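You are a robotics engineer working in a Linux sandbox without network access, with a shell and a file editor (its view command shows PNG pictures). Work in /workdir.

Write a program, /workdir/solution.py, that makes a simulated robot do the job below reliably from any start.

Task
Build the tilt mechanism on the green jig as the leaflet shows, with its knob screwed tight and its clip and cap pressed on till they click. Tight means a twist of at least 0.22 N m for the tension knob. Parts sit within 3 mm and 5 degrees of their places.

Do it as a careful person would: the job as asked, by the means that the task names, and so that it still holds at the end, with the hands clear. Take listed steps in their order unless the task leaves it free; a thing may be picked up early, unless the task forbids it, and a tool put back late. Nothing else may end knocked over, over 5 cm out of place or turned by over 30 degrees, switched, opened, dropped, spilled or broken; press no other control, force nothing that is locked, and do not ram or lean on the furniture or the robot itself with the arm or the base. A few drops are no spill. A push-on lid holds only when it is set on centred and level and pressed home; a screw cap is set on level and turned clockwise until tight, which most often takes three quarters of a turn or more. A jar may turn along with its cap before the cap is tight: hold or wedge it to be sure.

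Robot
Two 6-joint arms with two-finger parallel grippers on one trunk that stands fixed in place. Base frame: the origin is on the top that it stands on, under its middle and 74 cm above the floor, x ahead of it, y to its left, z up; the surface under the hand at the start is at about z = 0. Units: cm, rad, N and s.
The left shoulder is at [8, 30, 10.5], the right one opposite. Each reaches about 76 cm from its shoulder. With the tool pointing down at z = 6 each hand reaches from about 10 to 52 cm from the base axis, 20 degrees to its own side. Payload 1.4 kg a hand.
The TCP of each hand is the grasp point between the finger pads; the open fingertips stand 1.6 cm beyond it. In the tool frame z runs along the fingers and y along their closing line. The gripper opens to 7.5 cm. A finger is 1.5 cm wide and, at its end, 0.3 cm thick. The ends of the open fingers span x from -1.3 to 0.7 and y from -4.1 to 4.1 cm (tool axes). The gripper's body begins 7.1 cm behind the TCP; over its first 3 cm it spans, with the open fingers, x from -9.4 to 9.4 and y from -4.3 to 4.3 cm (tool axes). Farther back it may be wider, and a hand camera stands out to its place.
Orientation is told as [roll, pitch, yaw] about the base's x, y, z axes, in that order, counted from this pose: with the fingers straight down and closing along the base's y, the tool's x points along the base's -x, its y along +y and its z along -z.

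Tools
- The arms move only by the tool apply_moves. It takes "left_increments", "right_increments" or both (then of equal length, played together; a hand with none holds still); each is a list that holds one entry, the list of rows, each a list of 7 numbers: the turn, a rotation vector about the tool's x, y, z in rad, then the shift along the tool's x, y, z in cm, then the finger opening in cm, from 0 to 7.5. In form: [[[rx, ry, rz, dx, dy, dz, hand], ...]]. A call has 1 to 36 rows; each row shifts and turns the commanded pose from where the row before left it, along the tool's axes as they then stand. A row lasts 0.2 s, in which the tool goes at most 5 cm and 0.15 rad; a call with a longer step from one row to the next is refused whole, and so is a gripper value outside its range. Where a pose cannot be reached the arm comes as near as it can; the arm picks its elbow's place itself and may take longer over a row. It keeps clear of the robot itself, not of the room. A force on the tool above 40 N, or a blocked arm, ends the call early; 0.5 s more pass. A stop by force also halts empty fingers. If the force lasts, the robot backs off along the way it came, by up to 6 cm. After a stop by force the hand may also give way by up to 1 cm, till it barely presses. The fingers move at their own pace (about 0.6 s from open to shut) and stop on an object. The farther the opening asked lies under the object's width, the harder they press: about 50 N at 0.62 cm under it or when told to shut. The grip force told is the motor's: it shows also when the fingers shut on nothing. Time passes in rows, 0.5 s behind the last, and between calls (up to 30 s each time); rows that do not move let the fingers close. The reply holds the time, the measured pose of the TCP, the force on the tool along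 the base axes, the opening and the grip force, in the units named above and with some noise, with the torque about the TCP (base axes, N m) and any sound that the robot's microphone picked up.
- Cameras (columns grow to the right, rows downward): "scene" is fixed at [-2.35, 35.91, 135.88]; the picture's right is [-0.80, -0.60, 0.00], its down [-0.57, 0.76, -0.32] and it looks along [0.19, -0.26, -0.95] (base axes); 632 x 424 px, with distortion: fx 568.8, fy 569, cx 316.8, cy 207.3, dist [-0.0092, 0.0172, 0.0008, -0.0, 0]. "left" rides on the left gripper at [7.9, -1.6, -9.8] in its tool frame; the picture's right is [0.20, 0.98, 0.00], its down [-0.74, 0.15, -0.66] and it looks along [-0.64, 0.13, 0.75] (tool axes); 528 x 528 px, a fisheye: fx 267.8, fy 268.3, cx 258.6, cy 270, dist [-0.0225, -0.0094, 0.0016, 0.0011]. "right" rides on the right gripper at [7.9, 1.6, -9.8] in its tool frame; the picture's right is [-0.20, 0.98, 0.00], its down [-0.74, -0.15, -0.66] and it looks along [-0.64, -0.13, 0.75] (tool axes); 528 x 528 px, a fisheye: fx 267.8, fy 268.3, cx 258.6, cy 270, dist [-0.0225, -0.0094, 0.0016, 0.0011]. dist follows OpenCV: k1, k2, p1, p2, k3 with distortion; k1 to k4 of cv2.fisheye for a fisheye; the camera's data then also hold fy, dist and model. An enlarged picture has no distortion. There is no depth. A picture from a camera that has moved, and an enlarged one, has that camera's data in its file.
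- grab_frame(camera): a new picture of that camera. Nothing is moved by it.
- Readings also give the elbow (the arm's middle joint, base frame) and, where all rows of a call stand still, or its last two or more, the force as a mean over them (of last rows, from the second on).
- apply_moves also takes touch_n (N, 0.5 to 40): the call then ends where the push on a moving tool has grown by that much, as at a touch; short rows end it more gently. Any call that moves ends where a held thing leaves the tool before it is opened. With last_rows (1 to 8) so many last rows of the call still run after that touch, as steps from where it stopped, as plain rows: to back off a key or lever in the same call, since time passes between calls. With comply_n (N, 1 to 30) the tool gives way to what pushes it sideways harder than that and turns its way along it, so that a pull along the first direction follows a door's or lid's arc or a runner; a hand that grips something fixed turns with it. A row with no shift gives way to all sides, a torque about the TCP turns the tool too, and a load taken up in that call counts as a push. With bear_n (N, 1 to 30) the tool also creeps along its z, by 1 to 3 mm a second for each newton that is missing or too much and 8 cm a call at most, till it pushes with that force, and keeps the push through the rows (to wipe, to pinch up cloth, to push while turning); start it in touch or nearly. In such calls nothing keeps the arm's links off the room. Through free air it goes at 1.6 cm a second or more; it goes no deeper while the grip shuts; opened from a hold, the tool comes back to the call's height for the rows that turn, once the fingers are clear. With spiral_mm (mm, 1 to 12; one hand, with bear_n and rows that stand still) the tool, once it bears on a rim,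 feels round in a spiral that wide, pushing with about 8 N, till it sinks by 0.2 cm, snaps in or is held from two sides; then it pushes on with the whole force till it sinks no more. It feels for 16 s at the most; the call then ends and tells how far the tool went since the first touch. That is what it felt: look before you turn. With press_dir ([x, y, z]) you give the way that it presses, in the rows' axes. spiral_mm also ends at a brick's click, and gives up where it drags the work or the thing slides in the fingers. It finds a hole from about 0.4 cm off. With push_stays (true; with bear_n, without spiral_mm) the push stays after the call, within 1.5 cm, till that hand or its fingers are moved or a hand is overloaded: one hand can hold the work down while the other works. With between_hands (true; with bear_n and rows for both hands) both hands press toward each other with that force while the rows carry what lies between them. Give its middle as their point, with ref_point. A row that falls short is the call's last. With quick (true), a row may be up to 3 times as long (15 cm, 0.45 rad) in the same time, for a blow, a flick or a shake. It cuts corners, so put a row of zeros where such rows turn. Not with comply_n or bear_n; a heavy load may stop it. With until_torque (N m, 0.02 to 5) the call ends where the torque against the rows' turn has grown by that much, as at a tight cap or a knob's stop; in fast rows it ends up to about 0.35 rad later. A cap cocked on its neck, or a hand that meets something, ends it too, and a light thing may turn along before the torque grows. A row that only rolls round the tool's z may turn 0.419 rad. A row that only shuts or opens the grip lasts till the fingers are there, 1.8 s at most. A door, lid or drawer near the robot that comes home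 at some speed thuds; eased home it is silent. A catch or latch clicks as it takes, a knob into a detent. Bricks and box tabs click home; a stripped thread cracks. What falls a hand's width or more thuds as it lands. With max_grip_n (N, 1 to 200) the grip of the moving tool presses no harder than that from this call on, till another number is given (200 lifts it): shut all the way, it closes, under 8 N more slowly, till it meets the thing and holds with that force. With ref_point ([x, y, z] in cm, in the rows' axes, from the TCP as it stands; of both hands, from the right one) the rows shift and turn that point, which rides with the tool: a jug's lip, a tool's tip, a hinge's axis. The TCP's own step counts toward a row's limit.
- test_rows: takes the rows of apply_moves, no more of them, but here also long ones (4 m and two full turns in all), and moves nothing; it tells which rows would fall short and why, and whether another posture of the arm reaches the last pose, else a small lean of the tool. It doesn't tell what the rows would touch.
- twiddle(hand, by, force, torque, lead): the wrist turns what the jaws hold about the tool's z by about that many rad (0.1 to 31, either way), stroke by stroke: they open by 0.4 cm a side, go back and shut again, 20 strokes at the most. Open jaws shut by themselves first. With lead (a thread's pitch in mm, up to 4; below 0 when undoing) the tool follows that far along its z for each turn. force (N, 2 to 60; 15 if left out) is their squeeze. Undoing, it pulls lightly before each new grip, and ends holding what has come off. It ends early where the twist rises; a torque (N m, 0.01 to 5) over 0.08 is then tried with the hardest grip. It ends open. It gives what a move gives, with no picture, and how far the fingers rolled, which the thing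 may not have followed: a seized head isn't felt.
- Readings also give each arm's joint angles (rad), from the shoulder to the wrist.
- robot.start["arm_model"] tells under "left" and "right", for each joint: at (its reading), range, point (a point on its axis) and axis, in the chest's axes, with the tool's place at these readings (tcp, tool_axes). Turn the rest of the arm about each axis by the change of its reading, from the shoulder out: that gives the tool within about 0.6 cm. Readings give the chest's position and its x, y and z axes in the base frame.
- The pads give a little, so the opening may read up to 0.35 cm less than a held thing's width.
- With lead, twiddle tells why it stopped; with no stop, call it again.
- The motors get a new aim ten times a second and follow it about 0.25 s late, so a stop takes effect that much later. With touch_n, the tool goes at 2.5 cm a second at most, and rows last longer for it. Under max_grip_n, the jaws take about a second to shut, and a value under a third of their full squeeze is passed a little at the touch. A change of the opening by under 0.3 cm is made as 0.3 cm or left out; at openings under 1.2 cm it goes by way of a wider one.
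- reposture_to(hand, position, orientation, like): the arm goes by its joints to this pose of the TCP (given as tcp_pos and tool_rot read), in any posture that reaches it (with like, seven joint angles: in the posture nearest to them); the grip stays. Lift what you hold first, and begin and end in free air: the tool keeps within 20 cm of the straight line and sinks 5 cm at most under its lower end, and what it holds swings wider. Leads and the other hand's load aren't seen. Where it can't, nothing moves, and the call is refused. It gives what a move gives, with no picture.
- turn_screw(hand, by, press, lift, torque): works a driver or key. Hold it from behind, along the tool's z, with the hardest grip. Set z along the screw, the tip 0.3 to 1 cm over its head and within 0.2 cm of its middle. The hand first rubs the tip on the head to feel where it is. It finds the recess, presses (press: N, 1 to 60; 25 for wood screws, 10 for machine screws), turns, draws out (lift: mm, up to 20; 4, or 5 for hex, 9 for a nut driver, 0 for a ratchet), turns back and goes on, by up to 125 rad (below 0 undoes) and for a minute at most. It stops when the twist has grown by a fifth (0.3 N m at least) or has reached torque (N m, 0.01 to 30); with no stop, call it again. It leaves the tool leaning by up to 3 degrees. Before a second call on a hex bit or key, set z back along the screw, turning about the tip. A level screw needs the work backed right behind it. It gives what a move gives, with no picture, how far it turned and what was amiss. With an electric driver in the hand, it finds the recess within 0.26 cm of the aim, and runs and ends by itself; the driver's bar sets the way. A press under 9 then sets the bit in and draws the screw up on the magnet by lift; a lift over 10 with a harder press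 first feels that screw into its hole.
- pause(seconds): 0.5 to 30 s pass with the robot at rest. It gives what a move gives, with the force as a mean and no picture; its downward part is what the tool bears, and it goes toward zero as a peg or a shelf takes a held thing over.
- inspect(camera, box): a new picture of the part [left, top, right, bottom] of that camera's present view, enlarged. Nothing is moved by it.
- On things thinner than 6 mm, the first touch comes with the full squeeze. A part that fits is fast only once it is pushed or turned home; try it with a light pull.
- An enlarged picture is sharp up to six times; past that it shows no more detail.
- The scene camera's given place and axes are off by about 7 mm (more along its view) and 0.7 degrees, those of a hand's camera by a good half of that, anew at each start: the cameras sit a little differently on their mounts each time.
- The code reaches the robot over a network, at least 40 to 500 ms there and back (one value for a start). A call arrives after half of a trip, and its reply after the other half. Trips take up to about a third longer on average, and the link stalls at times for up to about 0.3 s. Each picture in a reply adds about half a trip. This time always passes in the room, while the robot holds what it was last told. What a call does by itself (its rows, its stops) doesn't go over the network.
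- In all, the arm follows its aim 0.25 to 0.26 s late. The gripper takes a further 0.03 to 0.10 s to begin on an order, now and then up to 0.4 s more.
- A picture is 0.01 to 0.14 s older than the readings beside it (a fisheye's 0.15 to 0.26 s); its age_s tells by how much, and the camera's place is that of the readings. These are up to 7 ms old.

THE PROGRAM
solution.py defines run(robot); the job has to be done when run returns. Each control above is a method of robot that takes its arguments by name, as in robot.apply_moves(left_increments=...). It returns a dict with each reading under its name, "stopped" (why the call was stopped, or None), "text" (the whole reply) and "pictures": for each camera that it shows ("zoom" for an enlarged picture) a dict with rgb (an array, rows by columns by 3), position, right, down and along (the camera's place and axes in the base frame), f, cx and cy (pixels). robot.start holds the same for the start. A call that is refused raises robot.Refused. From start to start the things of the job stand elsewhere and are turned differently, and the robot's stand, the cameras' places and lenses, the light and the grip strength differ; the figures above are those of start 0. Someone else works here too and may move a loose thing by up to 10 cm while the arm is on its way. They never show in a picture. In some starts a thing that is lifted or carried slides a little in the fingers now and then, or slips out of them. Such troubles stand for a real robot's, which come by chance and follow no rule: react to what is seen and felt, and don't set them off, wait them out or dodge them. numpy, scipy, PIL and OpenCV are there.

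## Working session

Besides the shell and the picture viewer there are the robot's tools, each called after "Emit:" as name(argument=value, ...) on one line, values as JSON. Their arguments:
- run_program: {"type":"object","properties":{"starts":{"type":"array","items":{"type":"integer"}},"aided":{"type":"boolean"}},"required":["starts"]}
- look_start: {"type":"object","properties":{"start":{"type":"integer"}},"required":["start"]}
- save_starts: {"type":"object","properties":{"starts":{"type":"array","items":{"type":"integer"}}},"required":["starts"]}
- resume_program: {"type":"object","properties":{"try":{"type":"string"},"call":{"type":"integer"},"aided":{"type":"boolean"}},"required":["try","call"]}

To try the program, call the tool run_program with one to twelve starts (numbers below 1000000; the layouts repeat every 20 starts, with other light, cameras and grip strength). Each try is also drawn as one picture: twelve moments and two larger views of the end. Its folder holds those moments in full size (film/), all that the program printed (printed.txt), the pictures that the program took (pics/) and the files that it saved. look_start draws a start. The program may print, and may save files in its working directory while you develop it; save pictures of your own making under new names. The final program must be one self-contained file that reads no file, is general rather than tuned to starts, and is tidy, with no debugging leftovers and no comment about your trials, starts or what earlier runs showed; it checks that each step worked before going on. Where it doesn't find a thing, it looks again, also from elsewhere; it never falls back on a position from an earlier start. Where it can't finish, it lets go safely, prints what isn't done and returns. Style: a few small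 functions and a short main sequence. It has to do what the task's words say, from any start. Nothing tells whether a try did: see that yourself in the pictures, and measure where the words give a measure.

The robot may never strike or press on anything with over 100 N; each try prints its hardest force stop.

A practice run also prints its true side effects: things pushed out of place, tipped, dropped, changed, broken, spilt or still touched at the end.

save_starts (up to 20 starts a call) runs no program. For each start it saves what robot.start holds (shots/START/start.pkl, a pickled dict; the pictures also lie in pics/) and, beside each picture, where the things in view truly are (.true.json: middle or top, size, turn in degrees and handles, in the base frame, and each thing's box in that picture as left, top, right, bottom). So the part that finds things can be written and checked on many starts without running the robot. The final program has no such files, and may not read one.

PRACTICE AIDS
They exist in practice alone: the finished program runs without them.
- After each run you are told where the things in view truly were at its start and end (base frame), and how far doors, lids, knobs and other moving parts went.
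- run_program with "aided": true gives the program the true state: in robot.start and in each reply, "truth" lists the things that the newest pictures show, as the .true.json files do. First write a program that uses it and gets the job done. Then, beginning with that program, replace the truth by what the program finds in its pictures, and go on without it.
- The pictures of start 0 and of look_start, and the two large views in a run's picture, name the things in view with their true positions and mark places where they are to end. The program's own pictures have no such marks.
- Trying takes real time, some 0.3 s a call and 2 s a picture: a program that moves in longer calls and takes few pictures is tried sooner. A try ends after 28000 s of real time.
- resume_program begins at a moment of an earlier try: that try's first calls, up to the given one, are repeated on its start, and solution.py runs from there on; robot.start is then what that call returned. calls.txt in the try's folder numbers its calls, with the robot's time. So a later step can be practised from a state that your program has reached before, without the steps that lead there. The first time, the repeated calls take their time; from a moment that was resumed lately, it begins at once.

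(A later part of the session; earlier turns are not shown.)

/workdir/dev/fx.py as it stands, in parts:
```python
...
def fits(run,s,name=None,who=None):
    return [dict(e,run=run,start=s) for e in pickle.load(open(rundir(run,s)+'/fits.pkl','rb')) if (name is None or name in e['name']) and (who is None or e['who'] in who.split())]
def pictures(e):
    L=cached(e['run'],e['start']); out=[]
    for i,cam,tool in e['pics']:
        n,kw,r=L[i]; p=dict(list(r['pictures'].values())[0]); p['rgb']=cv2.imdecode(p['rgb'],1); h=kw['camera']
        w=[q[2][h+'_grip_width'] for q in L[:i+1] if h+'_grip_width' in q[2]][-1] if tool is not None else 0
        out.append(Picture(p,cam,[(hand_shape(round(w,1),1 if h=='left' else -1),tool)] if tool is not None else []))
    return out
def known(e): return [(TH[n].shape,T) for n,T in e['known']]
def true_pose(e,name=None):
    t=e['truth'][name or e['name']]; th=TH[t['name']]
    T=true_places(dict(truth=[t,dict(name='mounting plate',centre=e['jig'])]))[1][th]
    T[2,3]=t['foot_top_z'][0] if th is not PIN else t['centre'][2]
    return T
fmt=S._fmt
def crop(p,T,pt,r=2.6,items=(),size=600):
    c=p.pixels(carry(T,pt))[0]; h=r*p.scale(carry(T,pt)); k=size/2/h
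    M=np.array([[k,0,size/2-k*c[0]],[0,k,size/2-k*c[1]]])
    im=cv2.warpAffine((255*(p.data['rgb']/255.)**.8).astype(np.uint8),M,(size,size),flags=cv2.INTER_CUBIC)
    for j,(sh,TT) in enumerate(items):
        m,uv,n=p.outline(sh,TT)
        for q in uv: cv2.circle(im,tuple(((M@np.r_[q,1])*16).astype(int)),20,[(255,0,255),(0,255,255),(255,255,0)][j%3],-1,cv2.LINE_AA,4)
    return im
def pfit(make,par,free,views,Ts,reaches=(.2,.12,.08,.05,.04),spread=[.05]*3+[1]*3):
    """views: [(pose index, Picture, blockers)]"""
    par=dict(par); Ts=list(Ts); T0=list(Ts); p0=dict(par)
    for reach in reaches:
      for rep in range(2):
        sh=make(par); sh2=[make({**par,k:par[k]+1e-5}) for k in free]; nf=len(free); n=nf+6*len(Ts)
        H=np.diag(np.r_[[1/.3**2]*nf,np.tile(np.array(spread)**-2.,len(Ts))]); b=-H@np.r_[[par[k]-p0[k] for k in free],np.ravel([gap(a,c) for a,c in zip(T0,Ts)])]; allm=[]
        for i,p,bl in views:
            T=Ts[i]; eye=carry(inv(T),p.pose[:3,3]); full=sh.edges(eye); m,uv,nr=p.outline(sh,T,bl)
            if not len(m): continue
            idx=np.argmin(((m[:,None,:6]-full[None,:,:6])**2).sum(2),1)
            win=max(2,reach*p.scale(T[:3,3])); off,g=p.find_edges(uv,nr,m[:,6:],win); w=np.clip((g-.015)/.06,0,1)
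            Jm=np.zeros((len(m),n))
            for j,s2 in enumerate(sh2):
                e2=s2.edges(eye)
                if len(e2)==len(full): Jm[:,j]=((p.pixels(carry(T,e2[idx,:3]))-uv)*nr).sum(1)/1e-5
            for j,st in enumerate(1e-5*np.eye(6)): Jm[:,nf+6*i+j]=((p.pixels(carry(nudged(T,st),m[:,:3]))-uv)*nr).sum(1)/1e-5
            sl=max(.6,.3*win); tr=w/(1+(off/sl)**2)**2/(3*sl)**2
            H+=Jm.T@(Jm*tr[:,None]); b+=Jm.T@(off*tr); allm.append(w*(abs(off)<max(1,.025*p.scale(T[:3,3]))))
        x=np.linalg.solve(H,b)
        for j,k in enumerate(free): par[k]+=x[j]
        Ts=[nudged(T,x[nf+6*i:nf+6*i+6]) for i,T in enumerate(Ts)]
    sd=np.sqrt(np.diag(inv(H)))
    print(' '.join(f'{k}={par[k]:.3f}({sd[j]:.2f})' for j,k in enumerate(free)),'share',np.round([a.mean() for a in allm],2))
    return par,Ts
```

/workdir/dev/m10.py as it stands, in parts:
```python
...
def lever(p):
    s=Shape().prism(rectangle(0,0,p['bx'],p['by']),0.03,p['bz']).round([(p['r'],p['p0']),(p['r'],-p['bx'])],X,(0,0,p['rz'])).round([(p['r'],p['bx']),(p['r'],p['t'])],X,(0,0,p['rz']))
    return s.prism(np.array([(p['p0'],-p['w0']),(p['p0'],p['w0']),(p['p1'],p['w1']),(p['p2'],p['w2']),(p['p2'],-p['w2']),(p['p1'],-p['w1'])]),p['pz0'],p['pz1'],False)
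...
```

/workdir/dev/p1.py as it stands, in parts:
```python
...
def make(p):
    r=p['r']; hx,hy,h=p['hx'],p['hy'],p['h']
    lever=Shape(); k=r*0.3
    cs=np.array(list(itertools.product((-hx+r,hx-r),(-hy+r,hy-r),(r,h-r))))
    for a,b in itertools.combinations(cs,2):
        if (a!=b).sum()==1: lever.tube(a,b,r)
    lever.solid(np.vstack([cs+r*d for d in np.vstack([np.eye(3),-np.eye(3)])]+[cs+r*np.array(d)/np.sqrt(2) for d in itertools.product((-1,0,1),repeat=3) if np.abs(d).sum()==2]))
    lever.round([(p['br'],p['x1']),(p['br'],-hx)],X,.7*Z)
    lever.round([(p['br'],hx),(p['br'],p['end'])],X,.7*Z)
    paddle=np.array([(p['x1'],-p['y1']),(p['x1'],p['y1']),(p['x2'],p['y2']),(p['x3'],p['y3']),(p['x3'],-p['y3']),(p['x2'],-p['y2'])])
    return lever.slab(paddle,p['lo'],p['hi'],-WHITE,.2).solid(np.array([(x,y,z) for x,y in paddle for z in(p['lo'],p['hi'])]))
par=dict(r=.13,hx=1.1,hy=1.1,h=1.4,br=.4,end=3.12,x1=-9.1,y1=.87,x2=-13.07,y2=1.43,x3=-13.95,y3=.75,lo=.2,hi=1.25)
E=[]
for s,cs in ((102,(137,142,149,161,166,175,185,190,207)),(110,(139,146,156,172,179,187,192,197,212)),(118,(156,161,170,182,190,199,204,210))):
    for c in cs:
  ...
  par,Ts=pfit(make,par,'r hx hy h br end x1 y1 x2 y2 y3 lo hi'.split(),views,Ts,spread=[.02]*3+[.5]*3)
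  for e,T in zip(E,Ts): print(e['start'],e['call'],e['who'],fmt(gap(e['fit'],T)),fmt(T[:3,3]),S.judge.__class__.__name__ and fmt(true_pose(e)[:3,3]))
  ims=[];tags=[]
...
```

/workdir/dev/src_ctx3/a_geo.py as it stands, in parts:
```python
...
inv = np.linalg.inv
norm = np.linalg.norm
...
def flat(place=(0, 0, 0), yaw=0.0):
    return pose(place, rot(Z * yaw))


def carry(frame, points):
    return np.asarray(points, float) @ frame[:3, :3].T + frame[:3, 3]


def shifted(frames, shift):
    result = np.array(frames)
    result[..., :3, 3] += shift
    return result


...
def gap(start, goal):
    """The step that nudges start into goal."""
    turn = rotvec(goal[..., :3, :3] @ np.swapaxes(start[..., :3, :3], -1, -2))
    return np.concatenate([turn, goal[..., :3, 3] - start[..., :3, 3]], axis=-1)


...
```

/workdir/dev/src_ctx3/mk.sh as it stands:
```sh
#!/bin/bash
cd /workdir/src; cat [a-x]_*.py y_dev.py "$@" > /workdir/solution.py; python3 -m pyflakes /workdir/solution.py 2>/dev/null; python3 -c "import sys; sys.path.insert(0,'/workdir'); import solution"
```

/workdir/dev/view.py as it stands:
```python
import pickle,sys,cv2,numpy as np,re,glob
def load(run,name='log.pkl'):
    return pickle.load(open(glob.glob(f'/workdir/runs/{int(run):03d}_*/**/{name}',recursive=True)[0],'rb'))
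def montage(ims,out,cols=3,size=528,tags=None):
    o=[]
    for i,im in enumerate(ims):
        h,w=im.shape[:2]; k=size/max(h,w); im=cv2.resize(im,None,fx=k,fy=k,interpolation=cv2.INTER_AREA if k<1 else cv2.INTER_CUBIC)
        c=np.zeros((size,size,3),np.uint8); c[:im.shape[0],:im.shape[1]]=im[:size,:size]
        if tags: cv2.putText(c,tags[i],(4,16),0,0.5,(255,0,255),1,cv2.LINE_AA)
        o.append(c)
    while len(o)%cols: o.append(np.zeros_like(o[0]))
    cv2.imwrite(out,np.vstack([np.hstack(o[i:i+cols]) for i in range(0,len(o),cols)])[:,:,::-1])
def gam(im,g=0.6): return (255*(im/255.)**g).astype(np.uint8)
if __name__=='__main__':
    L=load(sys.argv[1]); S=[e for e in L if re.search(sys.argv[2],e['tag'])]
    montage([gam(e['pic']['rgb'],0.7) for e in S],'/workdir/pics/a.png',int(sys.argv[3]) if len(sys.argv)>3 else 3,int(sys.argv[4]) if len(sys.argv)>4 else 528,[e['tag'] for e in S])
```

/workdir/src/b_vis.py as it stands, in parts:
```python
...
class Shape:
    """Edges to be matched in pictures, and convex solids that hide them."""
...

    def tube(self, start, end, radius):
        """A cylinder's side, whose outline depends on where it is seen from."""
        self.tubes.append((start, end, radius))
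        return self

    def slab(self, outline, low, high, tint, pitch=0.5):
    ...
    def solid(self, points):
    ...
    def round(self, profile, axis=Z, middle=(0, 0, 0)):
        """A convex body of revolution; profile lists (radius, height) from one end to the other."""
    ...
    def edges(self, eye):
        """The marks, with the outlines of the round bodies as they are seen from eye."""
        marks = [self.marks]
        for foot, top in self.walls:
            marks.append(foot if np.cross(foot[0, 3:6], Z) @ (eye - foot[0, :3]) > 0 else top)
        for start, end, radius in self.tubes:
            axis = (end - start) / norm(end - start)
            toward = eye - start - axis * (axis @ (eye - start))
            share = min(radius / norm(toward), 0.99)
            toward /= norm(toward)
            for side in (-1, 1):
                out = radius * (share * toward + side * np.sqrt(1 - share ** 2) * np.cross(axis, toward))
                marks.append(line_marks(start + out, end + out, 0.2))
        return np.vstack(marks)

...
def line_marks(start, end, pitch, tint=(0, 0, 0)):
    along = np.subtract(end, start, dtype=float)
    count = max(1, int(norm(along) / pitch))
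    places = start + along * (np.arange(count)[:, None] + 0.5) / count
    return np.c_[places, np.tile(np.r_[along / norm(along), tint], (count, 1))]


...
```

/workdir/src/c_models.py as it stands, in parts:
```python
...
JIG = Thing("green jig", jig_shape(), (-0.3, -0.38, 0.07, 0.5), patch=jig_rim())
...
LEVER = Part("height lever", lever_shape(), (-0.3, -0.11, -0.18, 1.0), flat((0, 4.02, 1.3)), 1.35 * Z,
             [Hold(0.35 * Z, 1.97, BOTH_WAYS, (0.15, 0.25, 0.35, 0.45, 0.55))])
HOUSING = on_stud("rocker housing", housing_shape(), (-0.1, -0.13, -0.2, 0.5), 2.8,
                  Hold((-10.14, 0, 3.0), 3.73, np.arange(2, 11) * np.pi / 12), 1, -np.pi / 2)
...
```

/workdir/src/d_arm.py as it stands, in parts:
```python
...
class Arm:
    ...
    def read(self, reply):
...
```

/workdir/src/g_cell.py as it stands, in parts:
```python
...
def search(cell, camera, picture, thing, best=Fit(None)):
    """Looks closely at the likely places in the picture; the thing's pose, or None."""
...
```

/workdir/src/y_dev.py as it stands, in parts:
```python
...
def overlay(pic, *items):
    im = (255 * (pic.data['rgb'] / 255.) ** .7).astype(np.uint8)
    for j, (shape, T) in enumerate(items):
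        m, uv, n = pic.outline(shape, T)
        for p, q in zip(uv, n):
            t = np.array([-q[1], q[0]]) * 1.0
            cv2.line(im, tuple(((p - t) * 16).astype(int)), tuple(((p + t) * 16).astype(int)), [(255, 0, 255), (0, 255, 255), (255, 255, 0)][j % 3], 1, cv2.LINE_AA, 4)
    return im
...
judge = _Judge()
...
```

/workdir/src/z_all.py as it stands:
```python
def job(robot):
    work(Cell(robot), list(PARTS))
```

```bash
cd /workdir; cat > dev/pushes.py <<'E'
import sys,re,glob
for d in sorted(sum((glob.glob(f'/workdir/runs/{a}*') for a in sys.argv[1:]),[])):
    print(d.split('/')[-1]); seq=[]; part=''
    def flush():
        global seq
        if seq:
            stuck=[s for s in seq if s[2]>=.4]
            print('  ',part,seq[0][0],f'{seq[0][1]:.2f}->{seq[-1][1]:.2f}','start',seq[0][3],'end',seq[-1][3],'stuck',' '.join(f'{s[1]:.1f}' for s in stuck))
        seq=[]
    for l in open(d+'/notes.txt'):
        m=re.match(r'\s*(\d+)\s+push (\S+) lag (\S+) off \[(.*?)\]',l)
        if m: seq.append((m[1],float(m[2]),float(m[3]),m[4].split()[3:] if 'pin' not in part else m[4].split()[3:])); continue
        if '>>' in l: continue
        flush()
        m=re.search(r'CHECKPOINT (.*) held',l)
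        if m: part=m[1]
    flush()
E
python3 dev/pushes.py 020_start110 020_start102 020_start106 | tr -d "'" | cut -c1-200
```

```text
020_start102
   rubber stop 116 1.60->-0.16 start [0.01, 0.01, 1.60] end [-0.02, -0.06, -0.16] stuck 
   height lever 190 1.81->0.21 start [0.00, -0.02, 1.81] end [-0.01, 0.01, 0.21] stuck 0.2 0.2
   rocker housing 252 6.74->3.13 start [0.03, 0.03, 6.74] end [-0.20, 0.14, 3.12] stuck 6.2 6.2 6.2 6.2 6.2 6.1 5.8 5.8 3.2 3.1
   rocker housing 286 6.66->6.09 start [-0.03, -0.02, 6.59] end [0.04, -0.44, 5.72] stuck 6.1 6.1 6.1 6.1 6.1 6.1 6.1 6.1 6.1 6.1
   rocker housing 317 6.91->-0.28 start [0.04, 0.03, 6.83] end [-0.17, 0.12, -0.30] stuck 
   rocker housing 344 2.94->0.04 start [-0.03, 0.10, 2.98] end [-0.04, 0.13, 0.12] stuck 
   pivot pin 389 8.61->0.14 start [-8.61, 0.05, 0.01] end [-0.12, -0.09, 0.02] stuck 0.1 0.1
   pin clip 452 2.86->-0.12 start [0.11, 0.00, 2.87] end [-0.03, 0.11, -0.12] stuck 
020_start106
   rubber stop 116 1.54->-0.05 start [-0.02, 0.02, 1.54] end [0.04, 0.03, -0.05] stuck 
020_start110
   rubber stop 119 1.40->-0.04 start [0.06, 0.01, 1.40] end [0.04, 0.05, -0.04] stuck 
   height lever 197 1.64->0.07 start [-0.05, -0.02, 1.64] end [-0.03, 0.04, 0.07] stuck 0.1
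   rocker housing 242 6.75->3.09 start [0.01, 0.07, 6.75] end [-0.18, 0.21, 3.10] stuck 6.1 5.9 3.2 3.2 3.2 3.2 3.1 3.1 3.0 3.1
   rocker housing 281 6.73->6.09 start [0.02, -0.01, 6.56] end [0.10, -0.38, 5.66] stuck 6.3 6.2 6.2 6.2 6.2 6.2 6.2 6.2 6.1 6.1 6.1
   rocker housing 305 6.66->3.17 start [0.07, 0.02, 6.66] end [-0.24, 0.20, 3.13] stuck 3.7 3.6 3.5 3.5 3.5 3.4 3.3 3.3 3.2 3.2 3.2
   rocker housing 356 6.66->-0.22 start [0.00, 0.09, 6.64] end [0.00, 0.10, -0.20] stuck 
   rocker housing 388 2.92->0.01 start [-0.06, 0.07, 2.94] end [-0.10, 0.05, -0.03] stuck 
   pivot pin 438 8.51->-0.02 start [-8.52, -0.05, -0.08] end [0.01, -0.10, 0.01] stuck 
   pin clip 515 2.85->-0.40 start [-0.00, 0.05, 2.85] end [-0.01, -0.18, -0.39] stuck 
   spring cup 571 7.19->-0.05 start [-0.08, -0.03, 7.19] end [-0.07, 0.13, -0.05] stuck 
   tension spring 645 6.66->-0.02 start [0.08, -0.00, 6.66] end [-0.01, 0.06, -0.03] stuck 
   thrust disc 703 2.70->0.03 start [-0.06, -0.09, 2.69] end [-0.03, -0.00, 0.03] stuck 
   tension knob 748 1.19->0.06 start [-0.01, -0.05, 1.19] end [0.21, 0.11, 0.05] stuck 0.7
   knob cap 923 0.79->-0.16 start [0.04, 0.09, 0.79] end [-0.09, 0.03, -0.16] stuck 
```

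```bash
cd /workdir/dev; python3 - <<'E'
from fx import *
ims=[];tags=[]
for s,c in ((110,242),(102,252),(110,388)):
    e=[e for e in fits(20,s,'housing','refit') if e['call']==c][0]
    j=[e for e in fits(20,s,'jig') if e['call']==c][0]
    for p in pictures(e):
        ims.append(S.overlay(p,(HOUSING.shape,e['fit']),(JIG.shape,j['fit']))); tags.append(f"{s} {c}")
ims=ims[::2]+ims[1::2]; tags=tags[::2]+tags[1::2]
montage(ims,'/workdir/pics/a.png',3,640,tags)
E
```

```text
(no output)
```

View /workdir/pics/a.png

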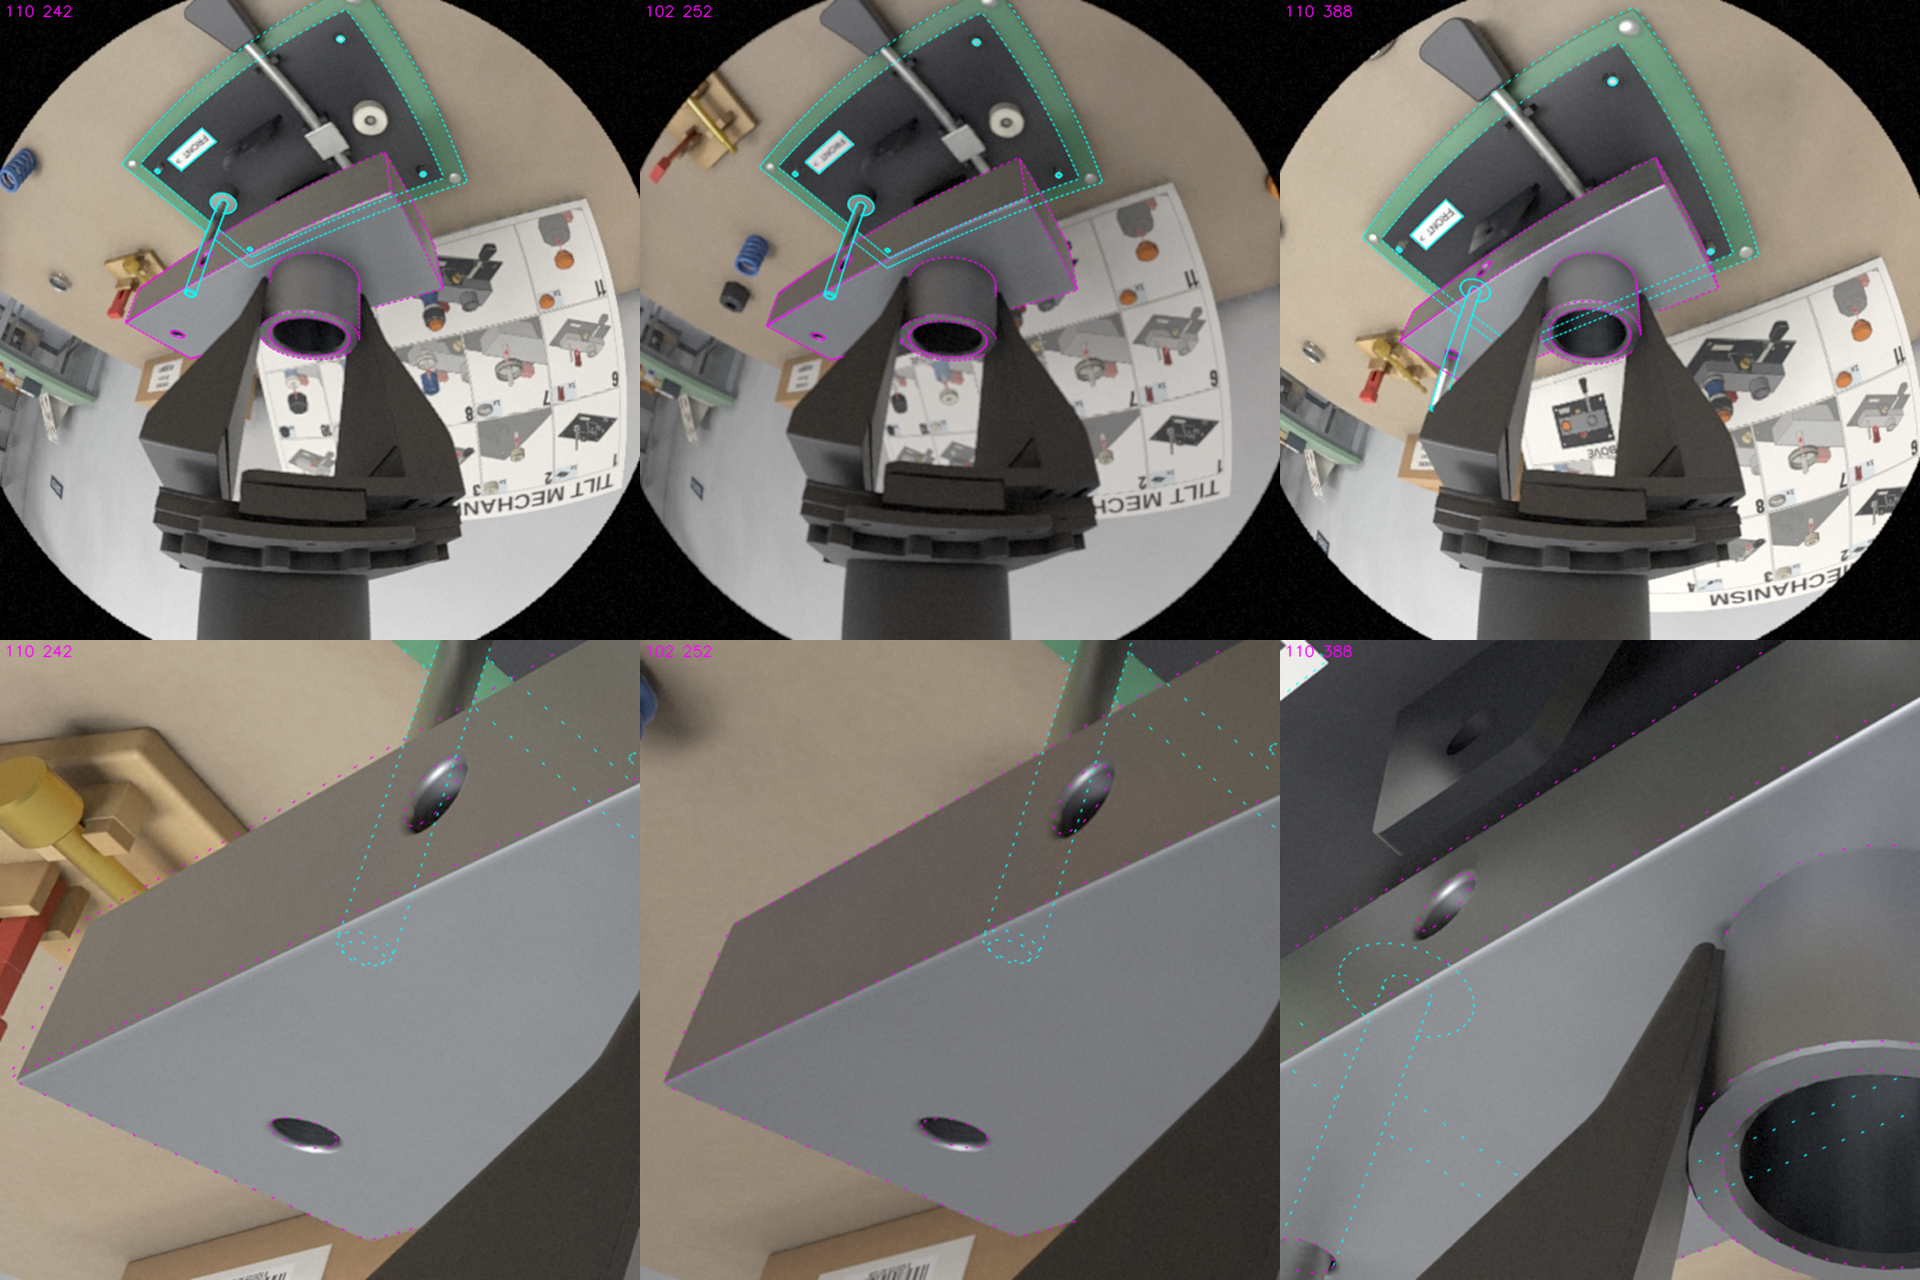

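```bash
cd /workdir/src; python3 - <<'E'
s=open('b_vis.py').read()
s=s.replace('''    def tube(self, start, end, radius):
        """A cylinder's side, whose outline depends on where it is seen from."""
        self.tubes.append((start, end, radius))
        return self
''','''    def tube(self, start, end, radius, facing=np.zeros(3)):
        """A cylinder's side, or the quarter of it that faces this way; its outline depends on the eye."""
        self.tubes.append((start, end, radius, facing))
        return self

    def pillow(self, xs, ys, zs, radius):
        """A block with rounded edges."""
        ways = np.array(list(itertools.product((-1, 1), repeat=3)))
        corners = np.array(list(itertools.product(xs, ys, zs))) - radius * ways
        for first, second in itertools.combinations(range(8), 2):
            if (ways[first] != ways[second]).sum() == 1:
                self.tube(corners[first], corners[second], radius, ways[first] + ways[second])
        return self.solid(corners + 0.7 * radius * ways)
''')
s=s.replace('''        for start, end, radius in self.tubes:''','''        for start, end, radius, facing in self.tubes:''')
s=s.replace('''                marks.append(line_marks(start + out, end + out, 0.2))
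''','''                if out @ facing >= 0.66 * radius * norm(facing):
                    marks.append(line_marks(start + out, end + out, 0.2))
''')
open('b_vis.py','w').write(s)
E
./mk.sh z_all.py; cd ../dev; python3 - <<'E'
s=open('p1.py').read()
a=s.index("    lever=Shape(); k"); b=s.index("    lever.round([(p['br'],p['x1'])")
s=s[:a]+"    lever=Shape().pillow((-hx,hx),(-hy,hy),(0,h),r)\n"+s[b:]
s=s.replace("r=.13,hx=1.1,hy=1.1,h=1.4,br=.4,end=3.12,x1=-9.1,y1=.87,x2=-13.07,y2=1.43,x3=-13.95,y3=.75,lo=.2,hi=1.25","r=.13,hx=1.11,hy=1.1,h=1.4,br=.39,end=3.12,x1=-9.13,y1=.87,x2=-13.27,y2=1.45,x3=-13.95,y3=.92,lo=.05,hi=1.25")
s=s.replace("fmt(T[:3,3]),S.judge.__class__.__name__ and fmt(true_pose(e)[:3,3]))","fmt(T[:3,3]),*([fmt(carry(inv(j['fit'])@T,[-5.4,0,.7]))+fmt(np.array(e['truth']['height lever']['centre'])-e['jig']) for j in fits(20,e['start'],'jig') if j['call']==e['call']]))")
s=s.replace("(156,161,170,182,190,199,204,210)","(156,161,170,182,190,199,204,210,216,238,260,346)").replace("175,185,190,207","175,180,185,190,202,207").replace("192,197,212","192,197,207,212")
open('p1.py','w').write(s)
E
python3 p1.py
```

```text
 share [0.6  0.62 0.78 0.64 0.53 0.63 0.47 0.59 0.72 0.55 0.66 0.6  0.62 0.63 0.53 0.61 0.61 0.56 0.74 0.74 0.53 0.8  0.64 0.78 0.79 0.79 0.7  0.71 0.73 0.61 0.57 0.6  0.74 0.79 0.78 0.56 0.75 0.73 0.65 0.87 0.77 0.75 0.75
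 0.73 0.74 0.76 0.73 0.74 0.74 0.74 0.72 0.8 ]
r=0.109(0.03) hx=1.194(0.02) hy=1.086(0.01) h=1.248(0.03) br=0.379(0.00) end=3.098(0.02) x1=-9.128(0.03) y1=0.866(0.01) x2=-13.352(0.08) y2=1.453(0.01) y3=0.977(0.07) lo=-0.029(0.03) hi=1.256(0.03) share [0.66 0.67 0.78 0.66 0.49 0.63 0.47 0.61 0.68 0.39 0.69 0.47 0.69 0.45 0.56 0.56 0.65 0.7  0.79 0.73 0.54 0.81 0.64 0.82 0.82 0.79 0.54 0.79 0.59 0.62 0.61 0.64 0.81 0.82 0.79 0.59 0.78 0.76 0.65 0.88 0.79 0.7  0.78
 0.7  0.78 0.74 0.78 0.69 0.77 0.72 0.77 0.71]
102 137 examine [0.76 -0.18 -0.12 0.00 0.04 0.11] [-7.76 37.40 0.13]
102 142 sight [0.78 -0.34 0.03 0.08 0.12 -0.06] [-7.80 37.47 0.00]
102 149 refit [-0.23 0.34 0.06 0.01 0.01 0.06] [-8.07 37.10 2.64]
102 161 examine [-0.14 0.12 0.14 0.01 0.04 -0.14] [-17.98 4.15 -0.14]
102 166 sight [0.06 0.02 -0.05 0.03 0.02 0.03] [-18.02 4.11 -0.04]
102 175 refit [-0.08 0.13 0.08 0.03 0.01 0.04] [-18.01 4.10 2.39]
102 180 refit [-0.34 0.12 -0.04 0.03 0.01 -0.11] [-0.14 4.14 4.01] [-5.36 4.12 5.05][-5.40 4.10 4.80]
102 185 refit [-0.38 0.06 -0.04 0.03 0.01 -0.07] [-0.17 4.06 2.59] [-5.34 4.15 3.44][-5.40 4.10 3.10]
102 190 refit [-0.17 0.02 -0.03 0.03 0.01 -0.05] [-0.20 3.94 2.93] [-5.36 4.02 3.75][-5.40 4.00 3.40]
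102 202 refit [-0.09 -0.08 -0.08 0.03 -0.00 -0.01] [-0.21 3.90 1.42] [-5.37 3.97 2.38][-5.40 4.00 2.00]
102 207 sight [-0.18 0.27 -0.10 0.02 -0.02 -0.05] [0.06 3.96 1.03]
110 139 examine [-0.11 0.11 0.04 0.36 -0.03 -0.46] [1.85 46.69 -0.49]
110 146 sight [-0.05 0.13 0.21 0.33 -0.06 -0.21] [1.73 46.63 -0.30]
110 156 refit [0.24 -0.04 0.03 0.26 -0.04 -0.10] [1.35 46.59 1.92]
110 172 examine [0.80 0.29 0.45 0.07 -0.00 0.08] [-9.95 20.52 0.11]
110 179 sight [0.69 0.26 0.08 0.03 -0.02 -0.22] [-9.95 20.43 -0.10]
110 187 refit [-1.21 -0.46 0.17 0.07 -0.02 -0.32] [-9.91 20.28 2.36]
110 192 refit [-0.55 -0.30 0.05 0.04 0.01 0.02] [-0.11 3.93 3.49] [-5.38 3.82 4.26][-5.30 3.80 3.90]
110 197 refit [-0.56 -0.53 -0.06 0.04 -0.00 0.03] [-0.36 4.16 2.59] [-5.60 4.05 3.45][-5.60 4.00 3.10]
110 207 refit [0.18 -0.12 0.02 0.03 0.00 0.06] [-0.15 4.17 1.26] [-5.37 4.06 2.25][-5.50 4.10 2.00]
110 212 sight [-0.07 -0.25 -0.27 0.03 -0.07 0.13] [-0.20 4.01 1.09]
118 156 examine [0.31 -1.01 -0.11 0.21 0.01 -0.15] [1.65 34.85 -0.14]
118 161 sight [0.21 -0.10 0.22 0.19 -0.00 -0.11] [1.47 34.78 0.00]
118 170 refit [0.26 0.44 0.17 0.24 0.01 -0.13] [1.28 34.83 2.43]
118 182 examine [-0.19 0.14 -0.28 0.04 -0.03 0.04] [-17.98 4.66 0.06]
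118 190 sight [-0.16 0.26 -0.28 0.02 -0.03 0.07] [-18.03 4.59 0.18]
118 199 refit [0.38 0.02 -0.01 0.02 0.02 0.07] [-18.58 4.75 2.41]
118 204 refit [-0.15 0.23 -0.06 -0.16 0.03 0.20] [-0.63 4.15 3.64] [-5.84 4.03 4.42][-5.50 3.90 4.00]
118 210 refit [-0.12 0.13 0.00 -0.12 0.03 0.17] [-0.29 4.15 3.12] [-5.60 4.16 3.81][-5.30 4.10 3.40]
118 216 refit [0.23 -0.16 0.06 0.01 0.02 0.07] [-0.31 4.02 3.16] [-5.59 4.04 3.98][-5.30 3.90 3.50]
118 238 refit [0.34 -0.16 0.05 0.01 0.02 0.07] [-0.32 4.10 3.08] [-5.55 4.07 3.88][-5.30 4.00 3.40]
118 260 refit [0.46 -0.14 0.01 -0.03 0.02 0.10] [-0.20 4.10 3.00] [-5.48 4.14 3.80][-5.20 4.00 3.30]
118 346 refit [0.64 -0.11 0.01 0.00 0.02 0.08] [-0.10 4.17 3.16] [-5.41 4.18 3.91][-5.10 4.10 3.40]
```

View /workdir/pics/a.png

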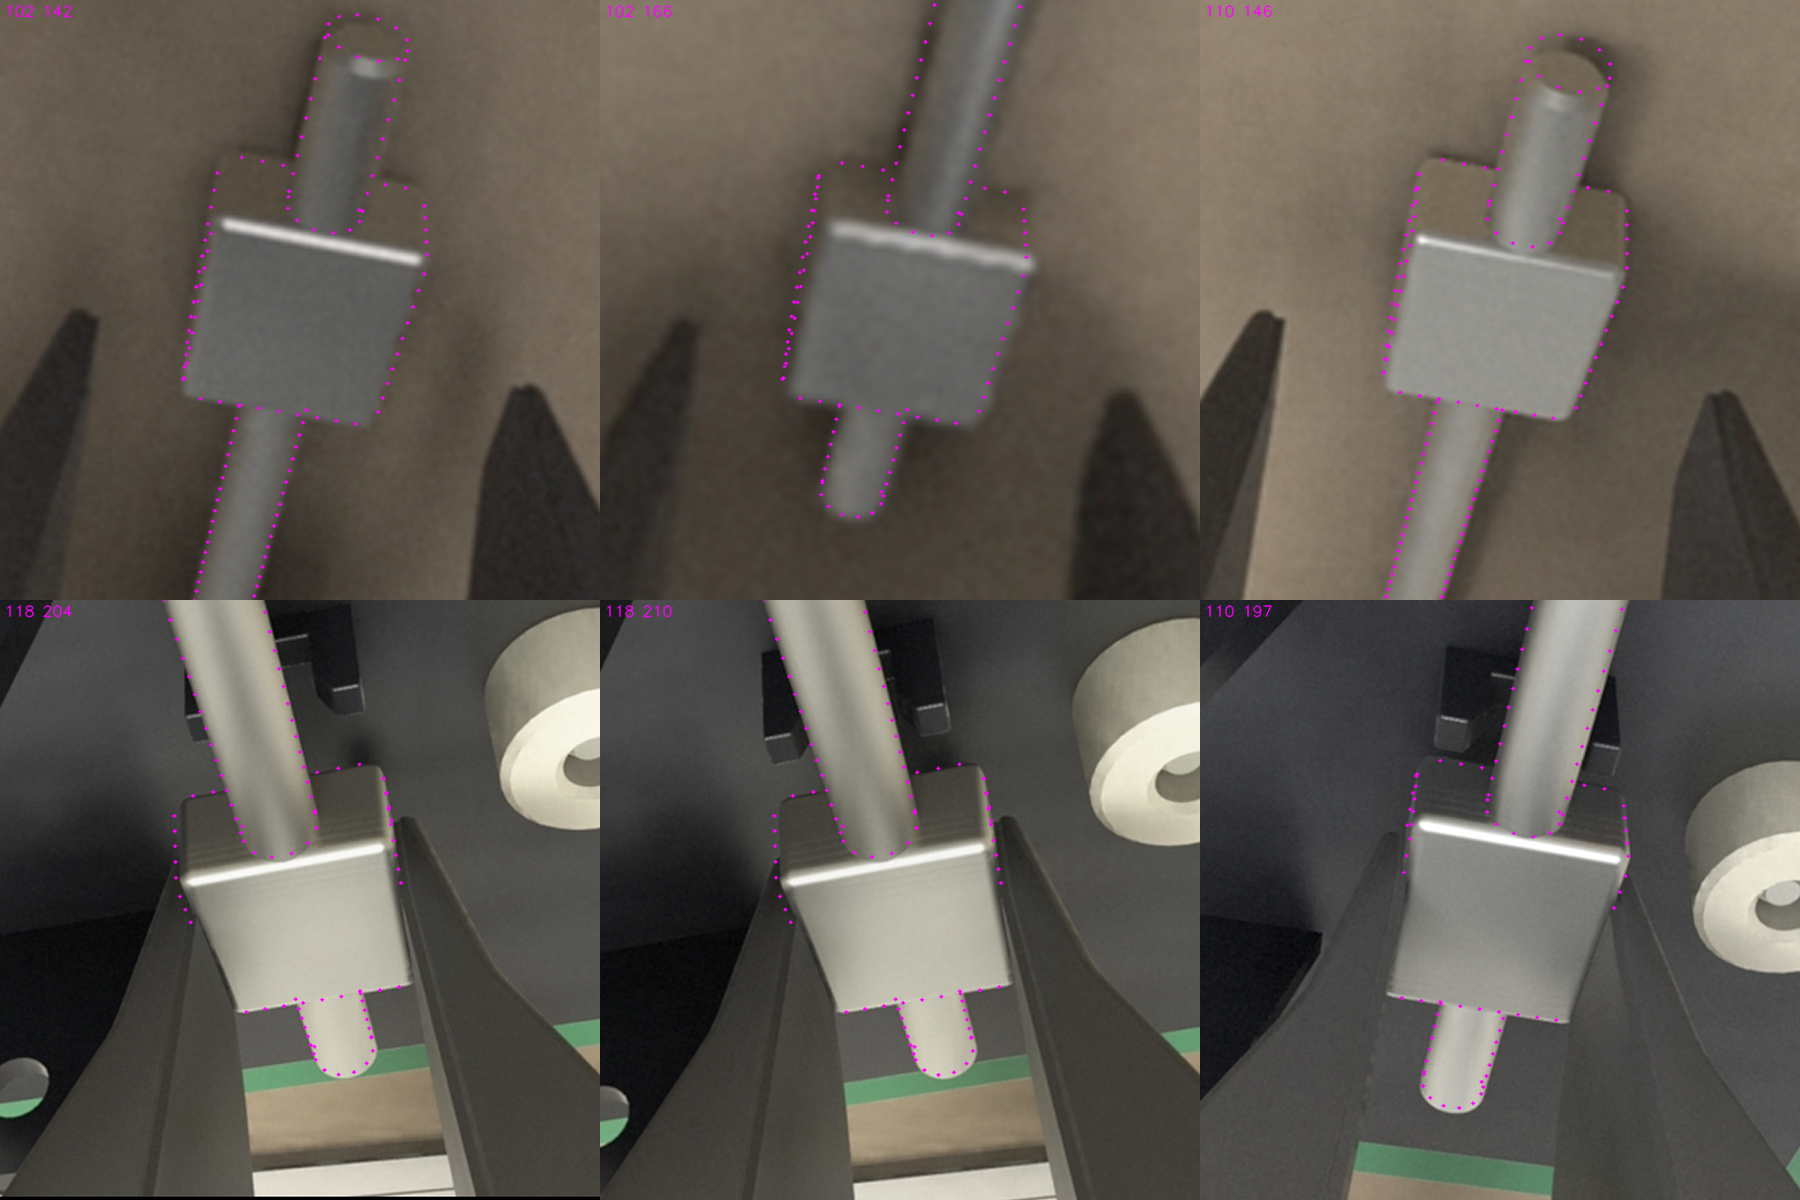

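```bash
cd /workdir/dev; cat > p2.py <<'E'
from p1 import *
def anchored(run,s,c):
    e=[e for e in fits(run,s,'lever','refit') if e['call']==c][-1]; j=[j for j in fits(run,s,'jig') if j['call']==c][0]
    T=inv(j['fit'])@e['fit']; T=shifted(T,np.array(e['truth']['height lever']['centre'])-e['jig']-carry(T,[-5.4,0,.7]))
    return e,j['fit']@T
E=[];Ts=[];views=[]
for s,cs in ((102,(180,185,190,202)),(110,(192,197,207)),(118,(204,210,216,238,260,346))):
    for c in cs:
        e,T=anchored(20,s,c); views+=[(len(Ts),p,known(e)) for p in pictures(e)]; Ts.append(T); E.append(e)
for s,cs in ((102,(234,252,317)),(110,(233,242,356))):
    for j in fits(20,s,'jig'):
        if j['call'] in cs:
            views+=[(len(Ts),p,[k for k in known(j) if k[0] is not LEVER.shape]) for p in pictures(j)[:1]]; Ts.append(j['fit']@flat((0,4.0,1.3))); E.append(j)
T0=list(Ts)
par,Ts=pfit(make,par,'r hx hy h br end x1 y1 x2 y2 x3 y3 lo hi'.split(),views,Ts,spread=[.01]*3+[.04]*3)
for e,a,b in zip(E,T0,Ts): print(e['start'],e['call'],fmt(gap(a,b)))
ims=[];tags=[]
for k,(i,p,bl) in enumerate(views):
    if (E[i]['start'],E[i]['call']) in ((118,210),(110,197),(110,242),(102,252)):
        whole=p.data.get('model')=='fisheye'
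        ims.append(crop(p,Ts[i],(-8,0,.7) if whole else (0,0,.7),8 if whole else 3.2,[(make(par),Ts[i])])); tags.append(f"{E[i]['start']} {E[i]['call']}")
montage(ims,'/workdir/pics/a.png',3,600,tags)
E
python3 p2.py
```

```text
r=0.267(0.04) hx=1.176(0.02) hy=1.083(0.01) h=1.502(0.03) br=0.389(0.00) end=3.305(0.04) x1=-9.097(0.02) y1=0.896(0.01) x2=-13.270(0.09) y2=1.477(0.02) x3=-13.915(0.04) y3=0.980(0.09) lo=-0.171(0.17) hi=1.201(0.05) share [0.8  0.34 0.73 0.26 0.77 0.44 0.65 0.52 0.74 0.36 0.67 0.38 0.53 0.5  0.84 0.44 0.83 0.44 0.82 0.32 0.76 0.31 0.79 0.39 0.79 0.37 0.42 0.36 0.39 0.46 0.4  0.35]
102 180 [-0.14 0.18 -0.25 0.00 0.04 -0.01]
102 185 [-0.23 0.20 -0.38 0.02 0.05 0.03]
102 190 [-0.17 0.16 -0.20 0.01 0.05 0.02]
102 202 [-0.09 0.22 -0.20 0.01 0.01 0.01]
110 192 [-0.12 -0.13 -0.09 -0.00 0.06 0.01]
110 197 [-0.15 0.00 -0.21 -0.01 0.07 0.02]
110 207 [0.05 -0.09 -0.03 -0.01 0.00 -0.00]
118 204 [-0.17 -0.36 0.03 -0.01 0.04 -0.02]
118 210 [-0.06 -0.30 0.08 0.00 -0.01 0.01]
118 216 [-0.10 -0.04 -0.01 -0.00 0.05 -0.02]
118 238 [0.04 0.03 0.02 0.00 -0.01 0.00]
118 260 [-0.07 0.08 -0.13 0.00 0.04 -0.02]
118 346 [0.01 -0.08 0.01 -0.00 -0.00 0.01]
102 234 [-0.02 0.09 0.17 0.01 0.01 -0.00]
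102 252 [-0.00 0.12 0.27 0.00 -0.00 0.00]
102 317 [-0.01 0.11 0.23 0.01 0.01 0.00]
110 233 [-0.03 0.03 0.02 0.00 0.01 -0.00]
110 242 [-0.01 0.02 0.01 0.00 0.01 -0.00]
110 356 [-0.05 -0.00 -0.00 0.00 0.01 -0.00]
```

View /workdir/pics/a.png

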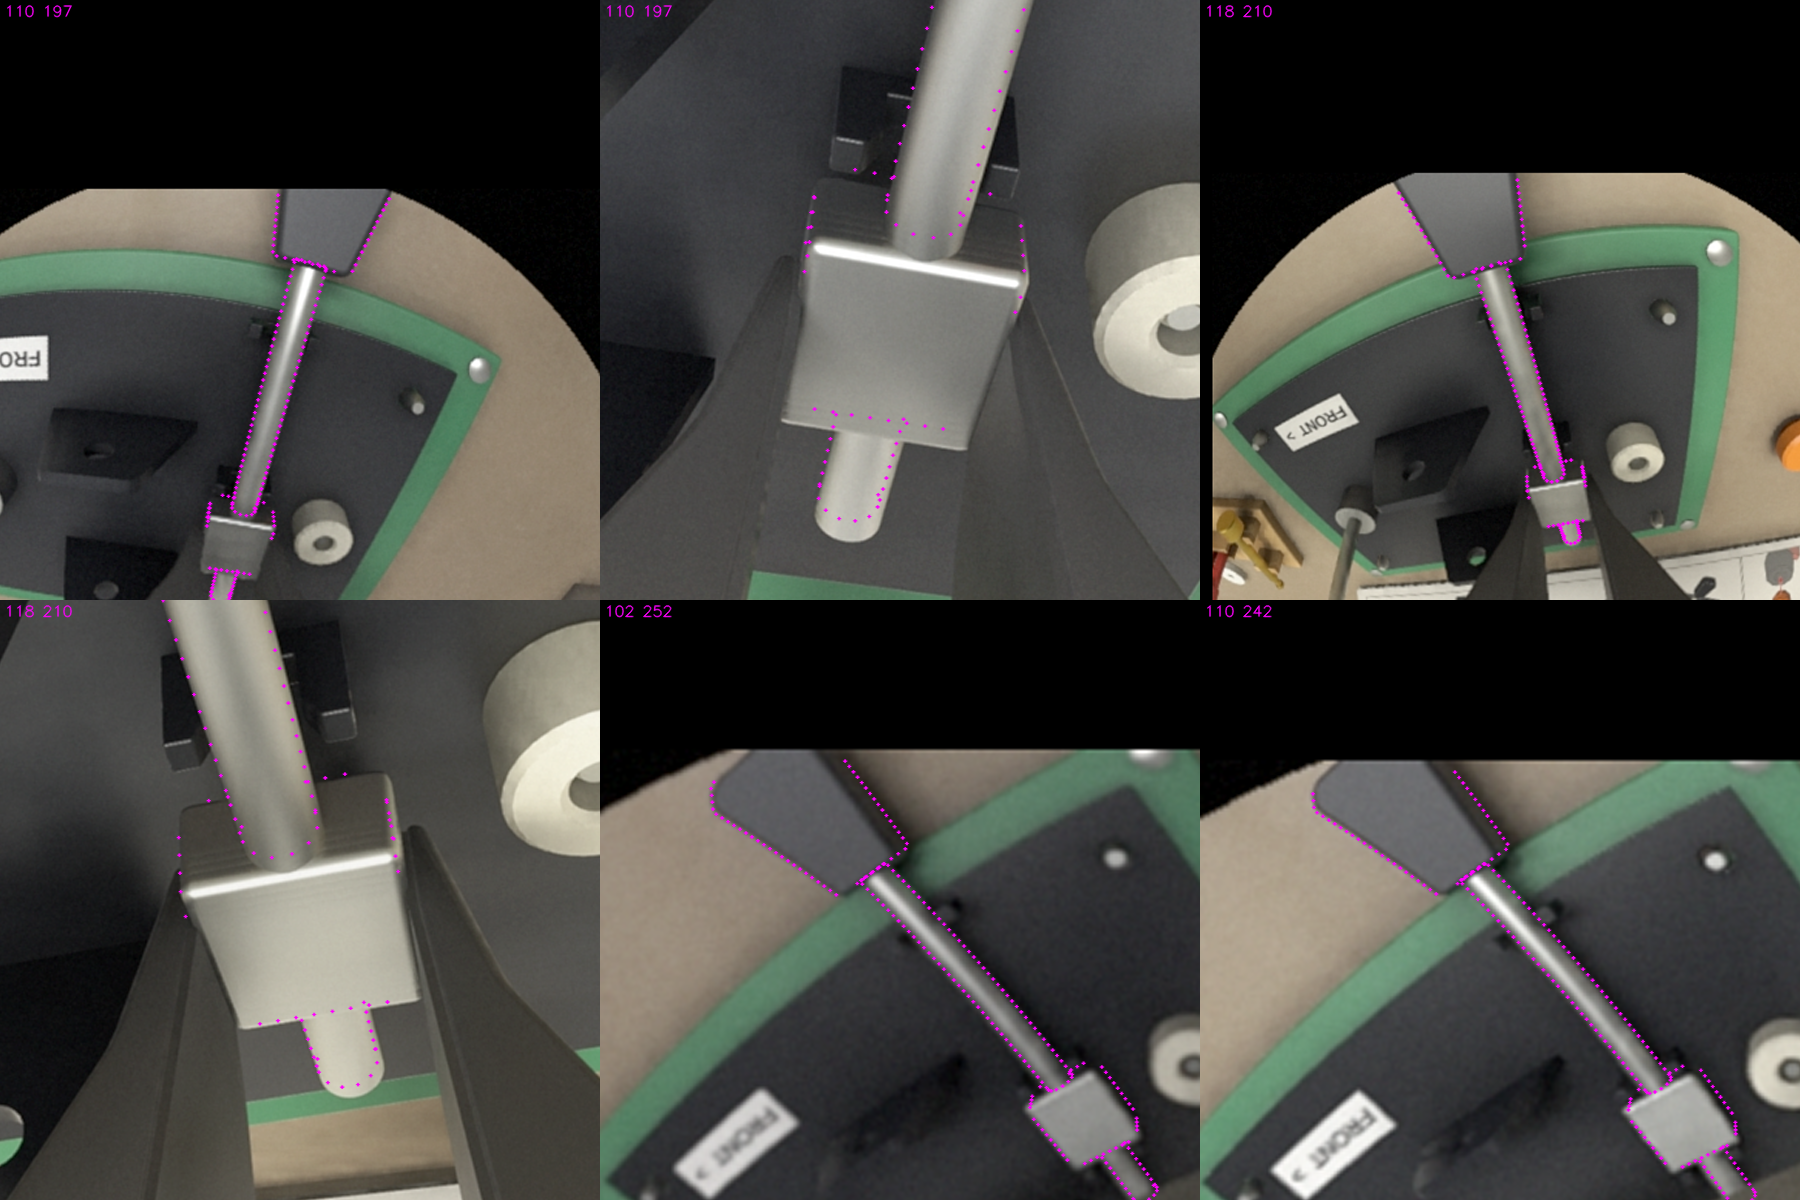

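```bash
cd /workdir/dev; python3 - <<'E'
s=open('fx.py').read()
s=s.replace("np.tile(np.array(spread)**-2.,len(Ts))","np.broadcast_to(np.array(spread)**-2.,(len(Ts),6)).ravel()")
s=s.replace("if len(e2)==len(full): Jm","if len(e2)!=len(full): print('skip',free[j])\n                else: Jm")
open('fx.py','w').write(s)
E
cat > p2.py <<'E'
from p1 import *
def anchored(run,s,c):
    e=[e for e in fits(run,s,'lever','refit') if e['call']==c][-1]; j=[j for j in fits(run,s,'jig') if j['call']==c][0]
    T=inv(j['fit'])@e['fit']; true=np.array(e['truth']['height lever']['centre'])-e['jig']; dz=true[2]-carry(T,[-5.4,0,.7])[2]
    T=j['fit']@T; ray=T[:3,3]-e['pics'][0][1][:3,3]
    return e,shifted(T,ray/ray[2]*dz),j['fit'],true
E=[];Ts=[];views=[];sp=[];J=[]
for s,cs in ((102,(180,185,190,202)),(110,(192,197,207)),(118,(204,210,216,238,260,346))):
    for c in cs:
        e,T,j,true=anchored(20,s,c); views+=[(len(Ts),p,known(e)) for p in pictures(e)]; Ts.append(T); E.append(e); sp.append([.01,.01,.01,.3,.1,.03]); J.append((j,true))
for s,cs in ((102,(234,252,317)),(110,(233,242,356))):
    for j in fits(20,s,'jig'):
        if j['call'] in cs:
            views+=[(len(Ts),p,[k for k in known(j) if k[0] is not LEVER.shape]) for p in pictures(j)[:1]]; Ts.append(j['fit']@flat((0,4.0,1.3))); E.append(j); sp.append([.01,.005,.01,.1,.1,.02]); J.append((j['fit'],np.array([-5.4,4,2])))
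T0=list(Ts)
par,Ts=pfit(make,par,'r hx hy br end x1 y1 x2 y2 x3 y3 lo hi'.split(),views,Ts,spread=sp,reaches=(.3,.2,.12,.08,.05,.04))
for e,a,b,(j,true) in zip(E,T0,Ts,J): print(e['start'],e['call'],fmt(gap(a,b)),fmt(carry(inv(j)@b,[-5.4,0,.7])-true))
ims=[];tags=[]
for k,(i,p,bl) in enumerate(views):
    if (E[i]['start'],E[i]['call']) in ((118,210),(110,197),(102,202)):
        whole=p.data.get('model')=='fisheye'
        ims.append(crop(p,Ts[i],(-5,0,.7) if whole else (0,0,.7),8 if whole else 3.2,[(make(par),Ts[i])])); tags.append(f"{E[i]['start']} {E[i]['call']}")
montage(ims[::2]+ims[1::2],'/workdir/pics/a.png',3,600,tags[::2]+tags[1::2])
E
python3 p2.py | grep -v ^skip
```

```text
r=0.153(0.03) hx=1.184(0.02) hy=1.141(0.01) br=0.393(0.00) end=3.051(0.03) x1=-9.212(0.01) y1=0.882(0.01) x2=-13.293(0.10) y2=1.459(0.02) x3=-13.940(0.04) y3=0.983(0.09) lo=0.053(0.16) hi=1.193(0.04) share [0.8  0.53 0.67 0.51 0.66 0.49 0.55 0.51 0.84 0.44 0.77 0.5  0.67 0.63 0.84 0.55 0.83 0.5  0.88 0.46 0.87 0.45 0.87 0.43 0.87 0.41 0.51 0.45 0.47 0.49 0.46 0.49]
102 180 [-0.01 0.10 -0.11 -0.05 -0.01 -0.00] [0.28 0.07 0.01]
102 185 [-0.02 0.02 -0.07 -0.05 0.00 0.00] [0.37 0.12 0.00]
102 190 [0.00 0.02 -0.08 -0.05 0.00 0.00] [0.34 0.08 0.00]
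102 202 [0.05 0.05 -0.09 -0.03 -0.00 0.00] [0.37 0.04 0.01]
110 192 [-0.01 0.01 0.05 -0.01 0.02 0.00] [0.20 0.07 0.01]
110 197 [0.04 -0.02 0.01 -0.01 0.01 0.00] [0.27 0.10 0.00]
110 207 [0.05 -0.09 -0.00 0.04 0.01 -0.01] [0.21 0.00 -0.02]
118 204 [0.02 0.07 0.02 0.02 -0.00 -0.00] [0.06 0.06 0.00]
118 210 [-0.01 -0.08 0.07 0.04 0.00 0.00] [0.14 -0.01 -0.01]
118 216 [-0.08 -0.19 0.09 0.05 -0.00 0.00] [0.23 0.06 -0.02]
118 238 [-0.04 -0.17 0.07 0.04 -0.00 0.00] [0.27 -0.01 -0.01]
118 260 [-0.02 -0.14 0.03 0.04 -0.01 0.00] [0.25 0.06 -0.01]
118 346 [0.01 -0.19 0.05 0.03 -0.01 0.00] [0.23 -0.00 -0.01]
102 234 [-0.01 0.04 0.37 0.03 0.05 -0.00] [0.03 0.01 0.00]
102 252 [-0.04 -0.02 -0.32 0.01 0.07 -0.00] [0.01 0.10 -0.00]
102 317 [-0.04 0.03 0.27 0.03 0.06 -0.00] [0.03 0.04 0.00]
110 233 [-0.02 0.02 0.21 0.02 0.03 -0.00] [0.02 0.01 0.00]
110 242 [-0.02 0.03 0.30 0.02 0.05 -0.00] [0.02 0.02 0.00]
110 356 [-0.04 0.03 0.37 0.03 0.08 -0.00] [0.03 0.05 0.00]
```

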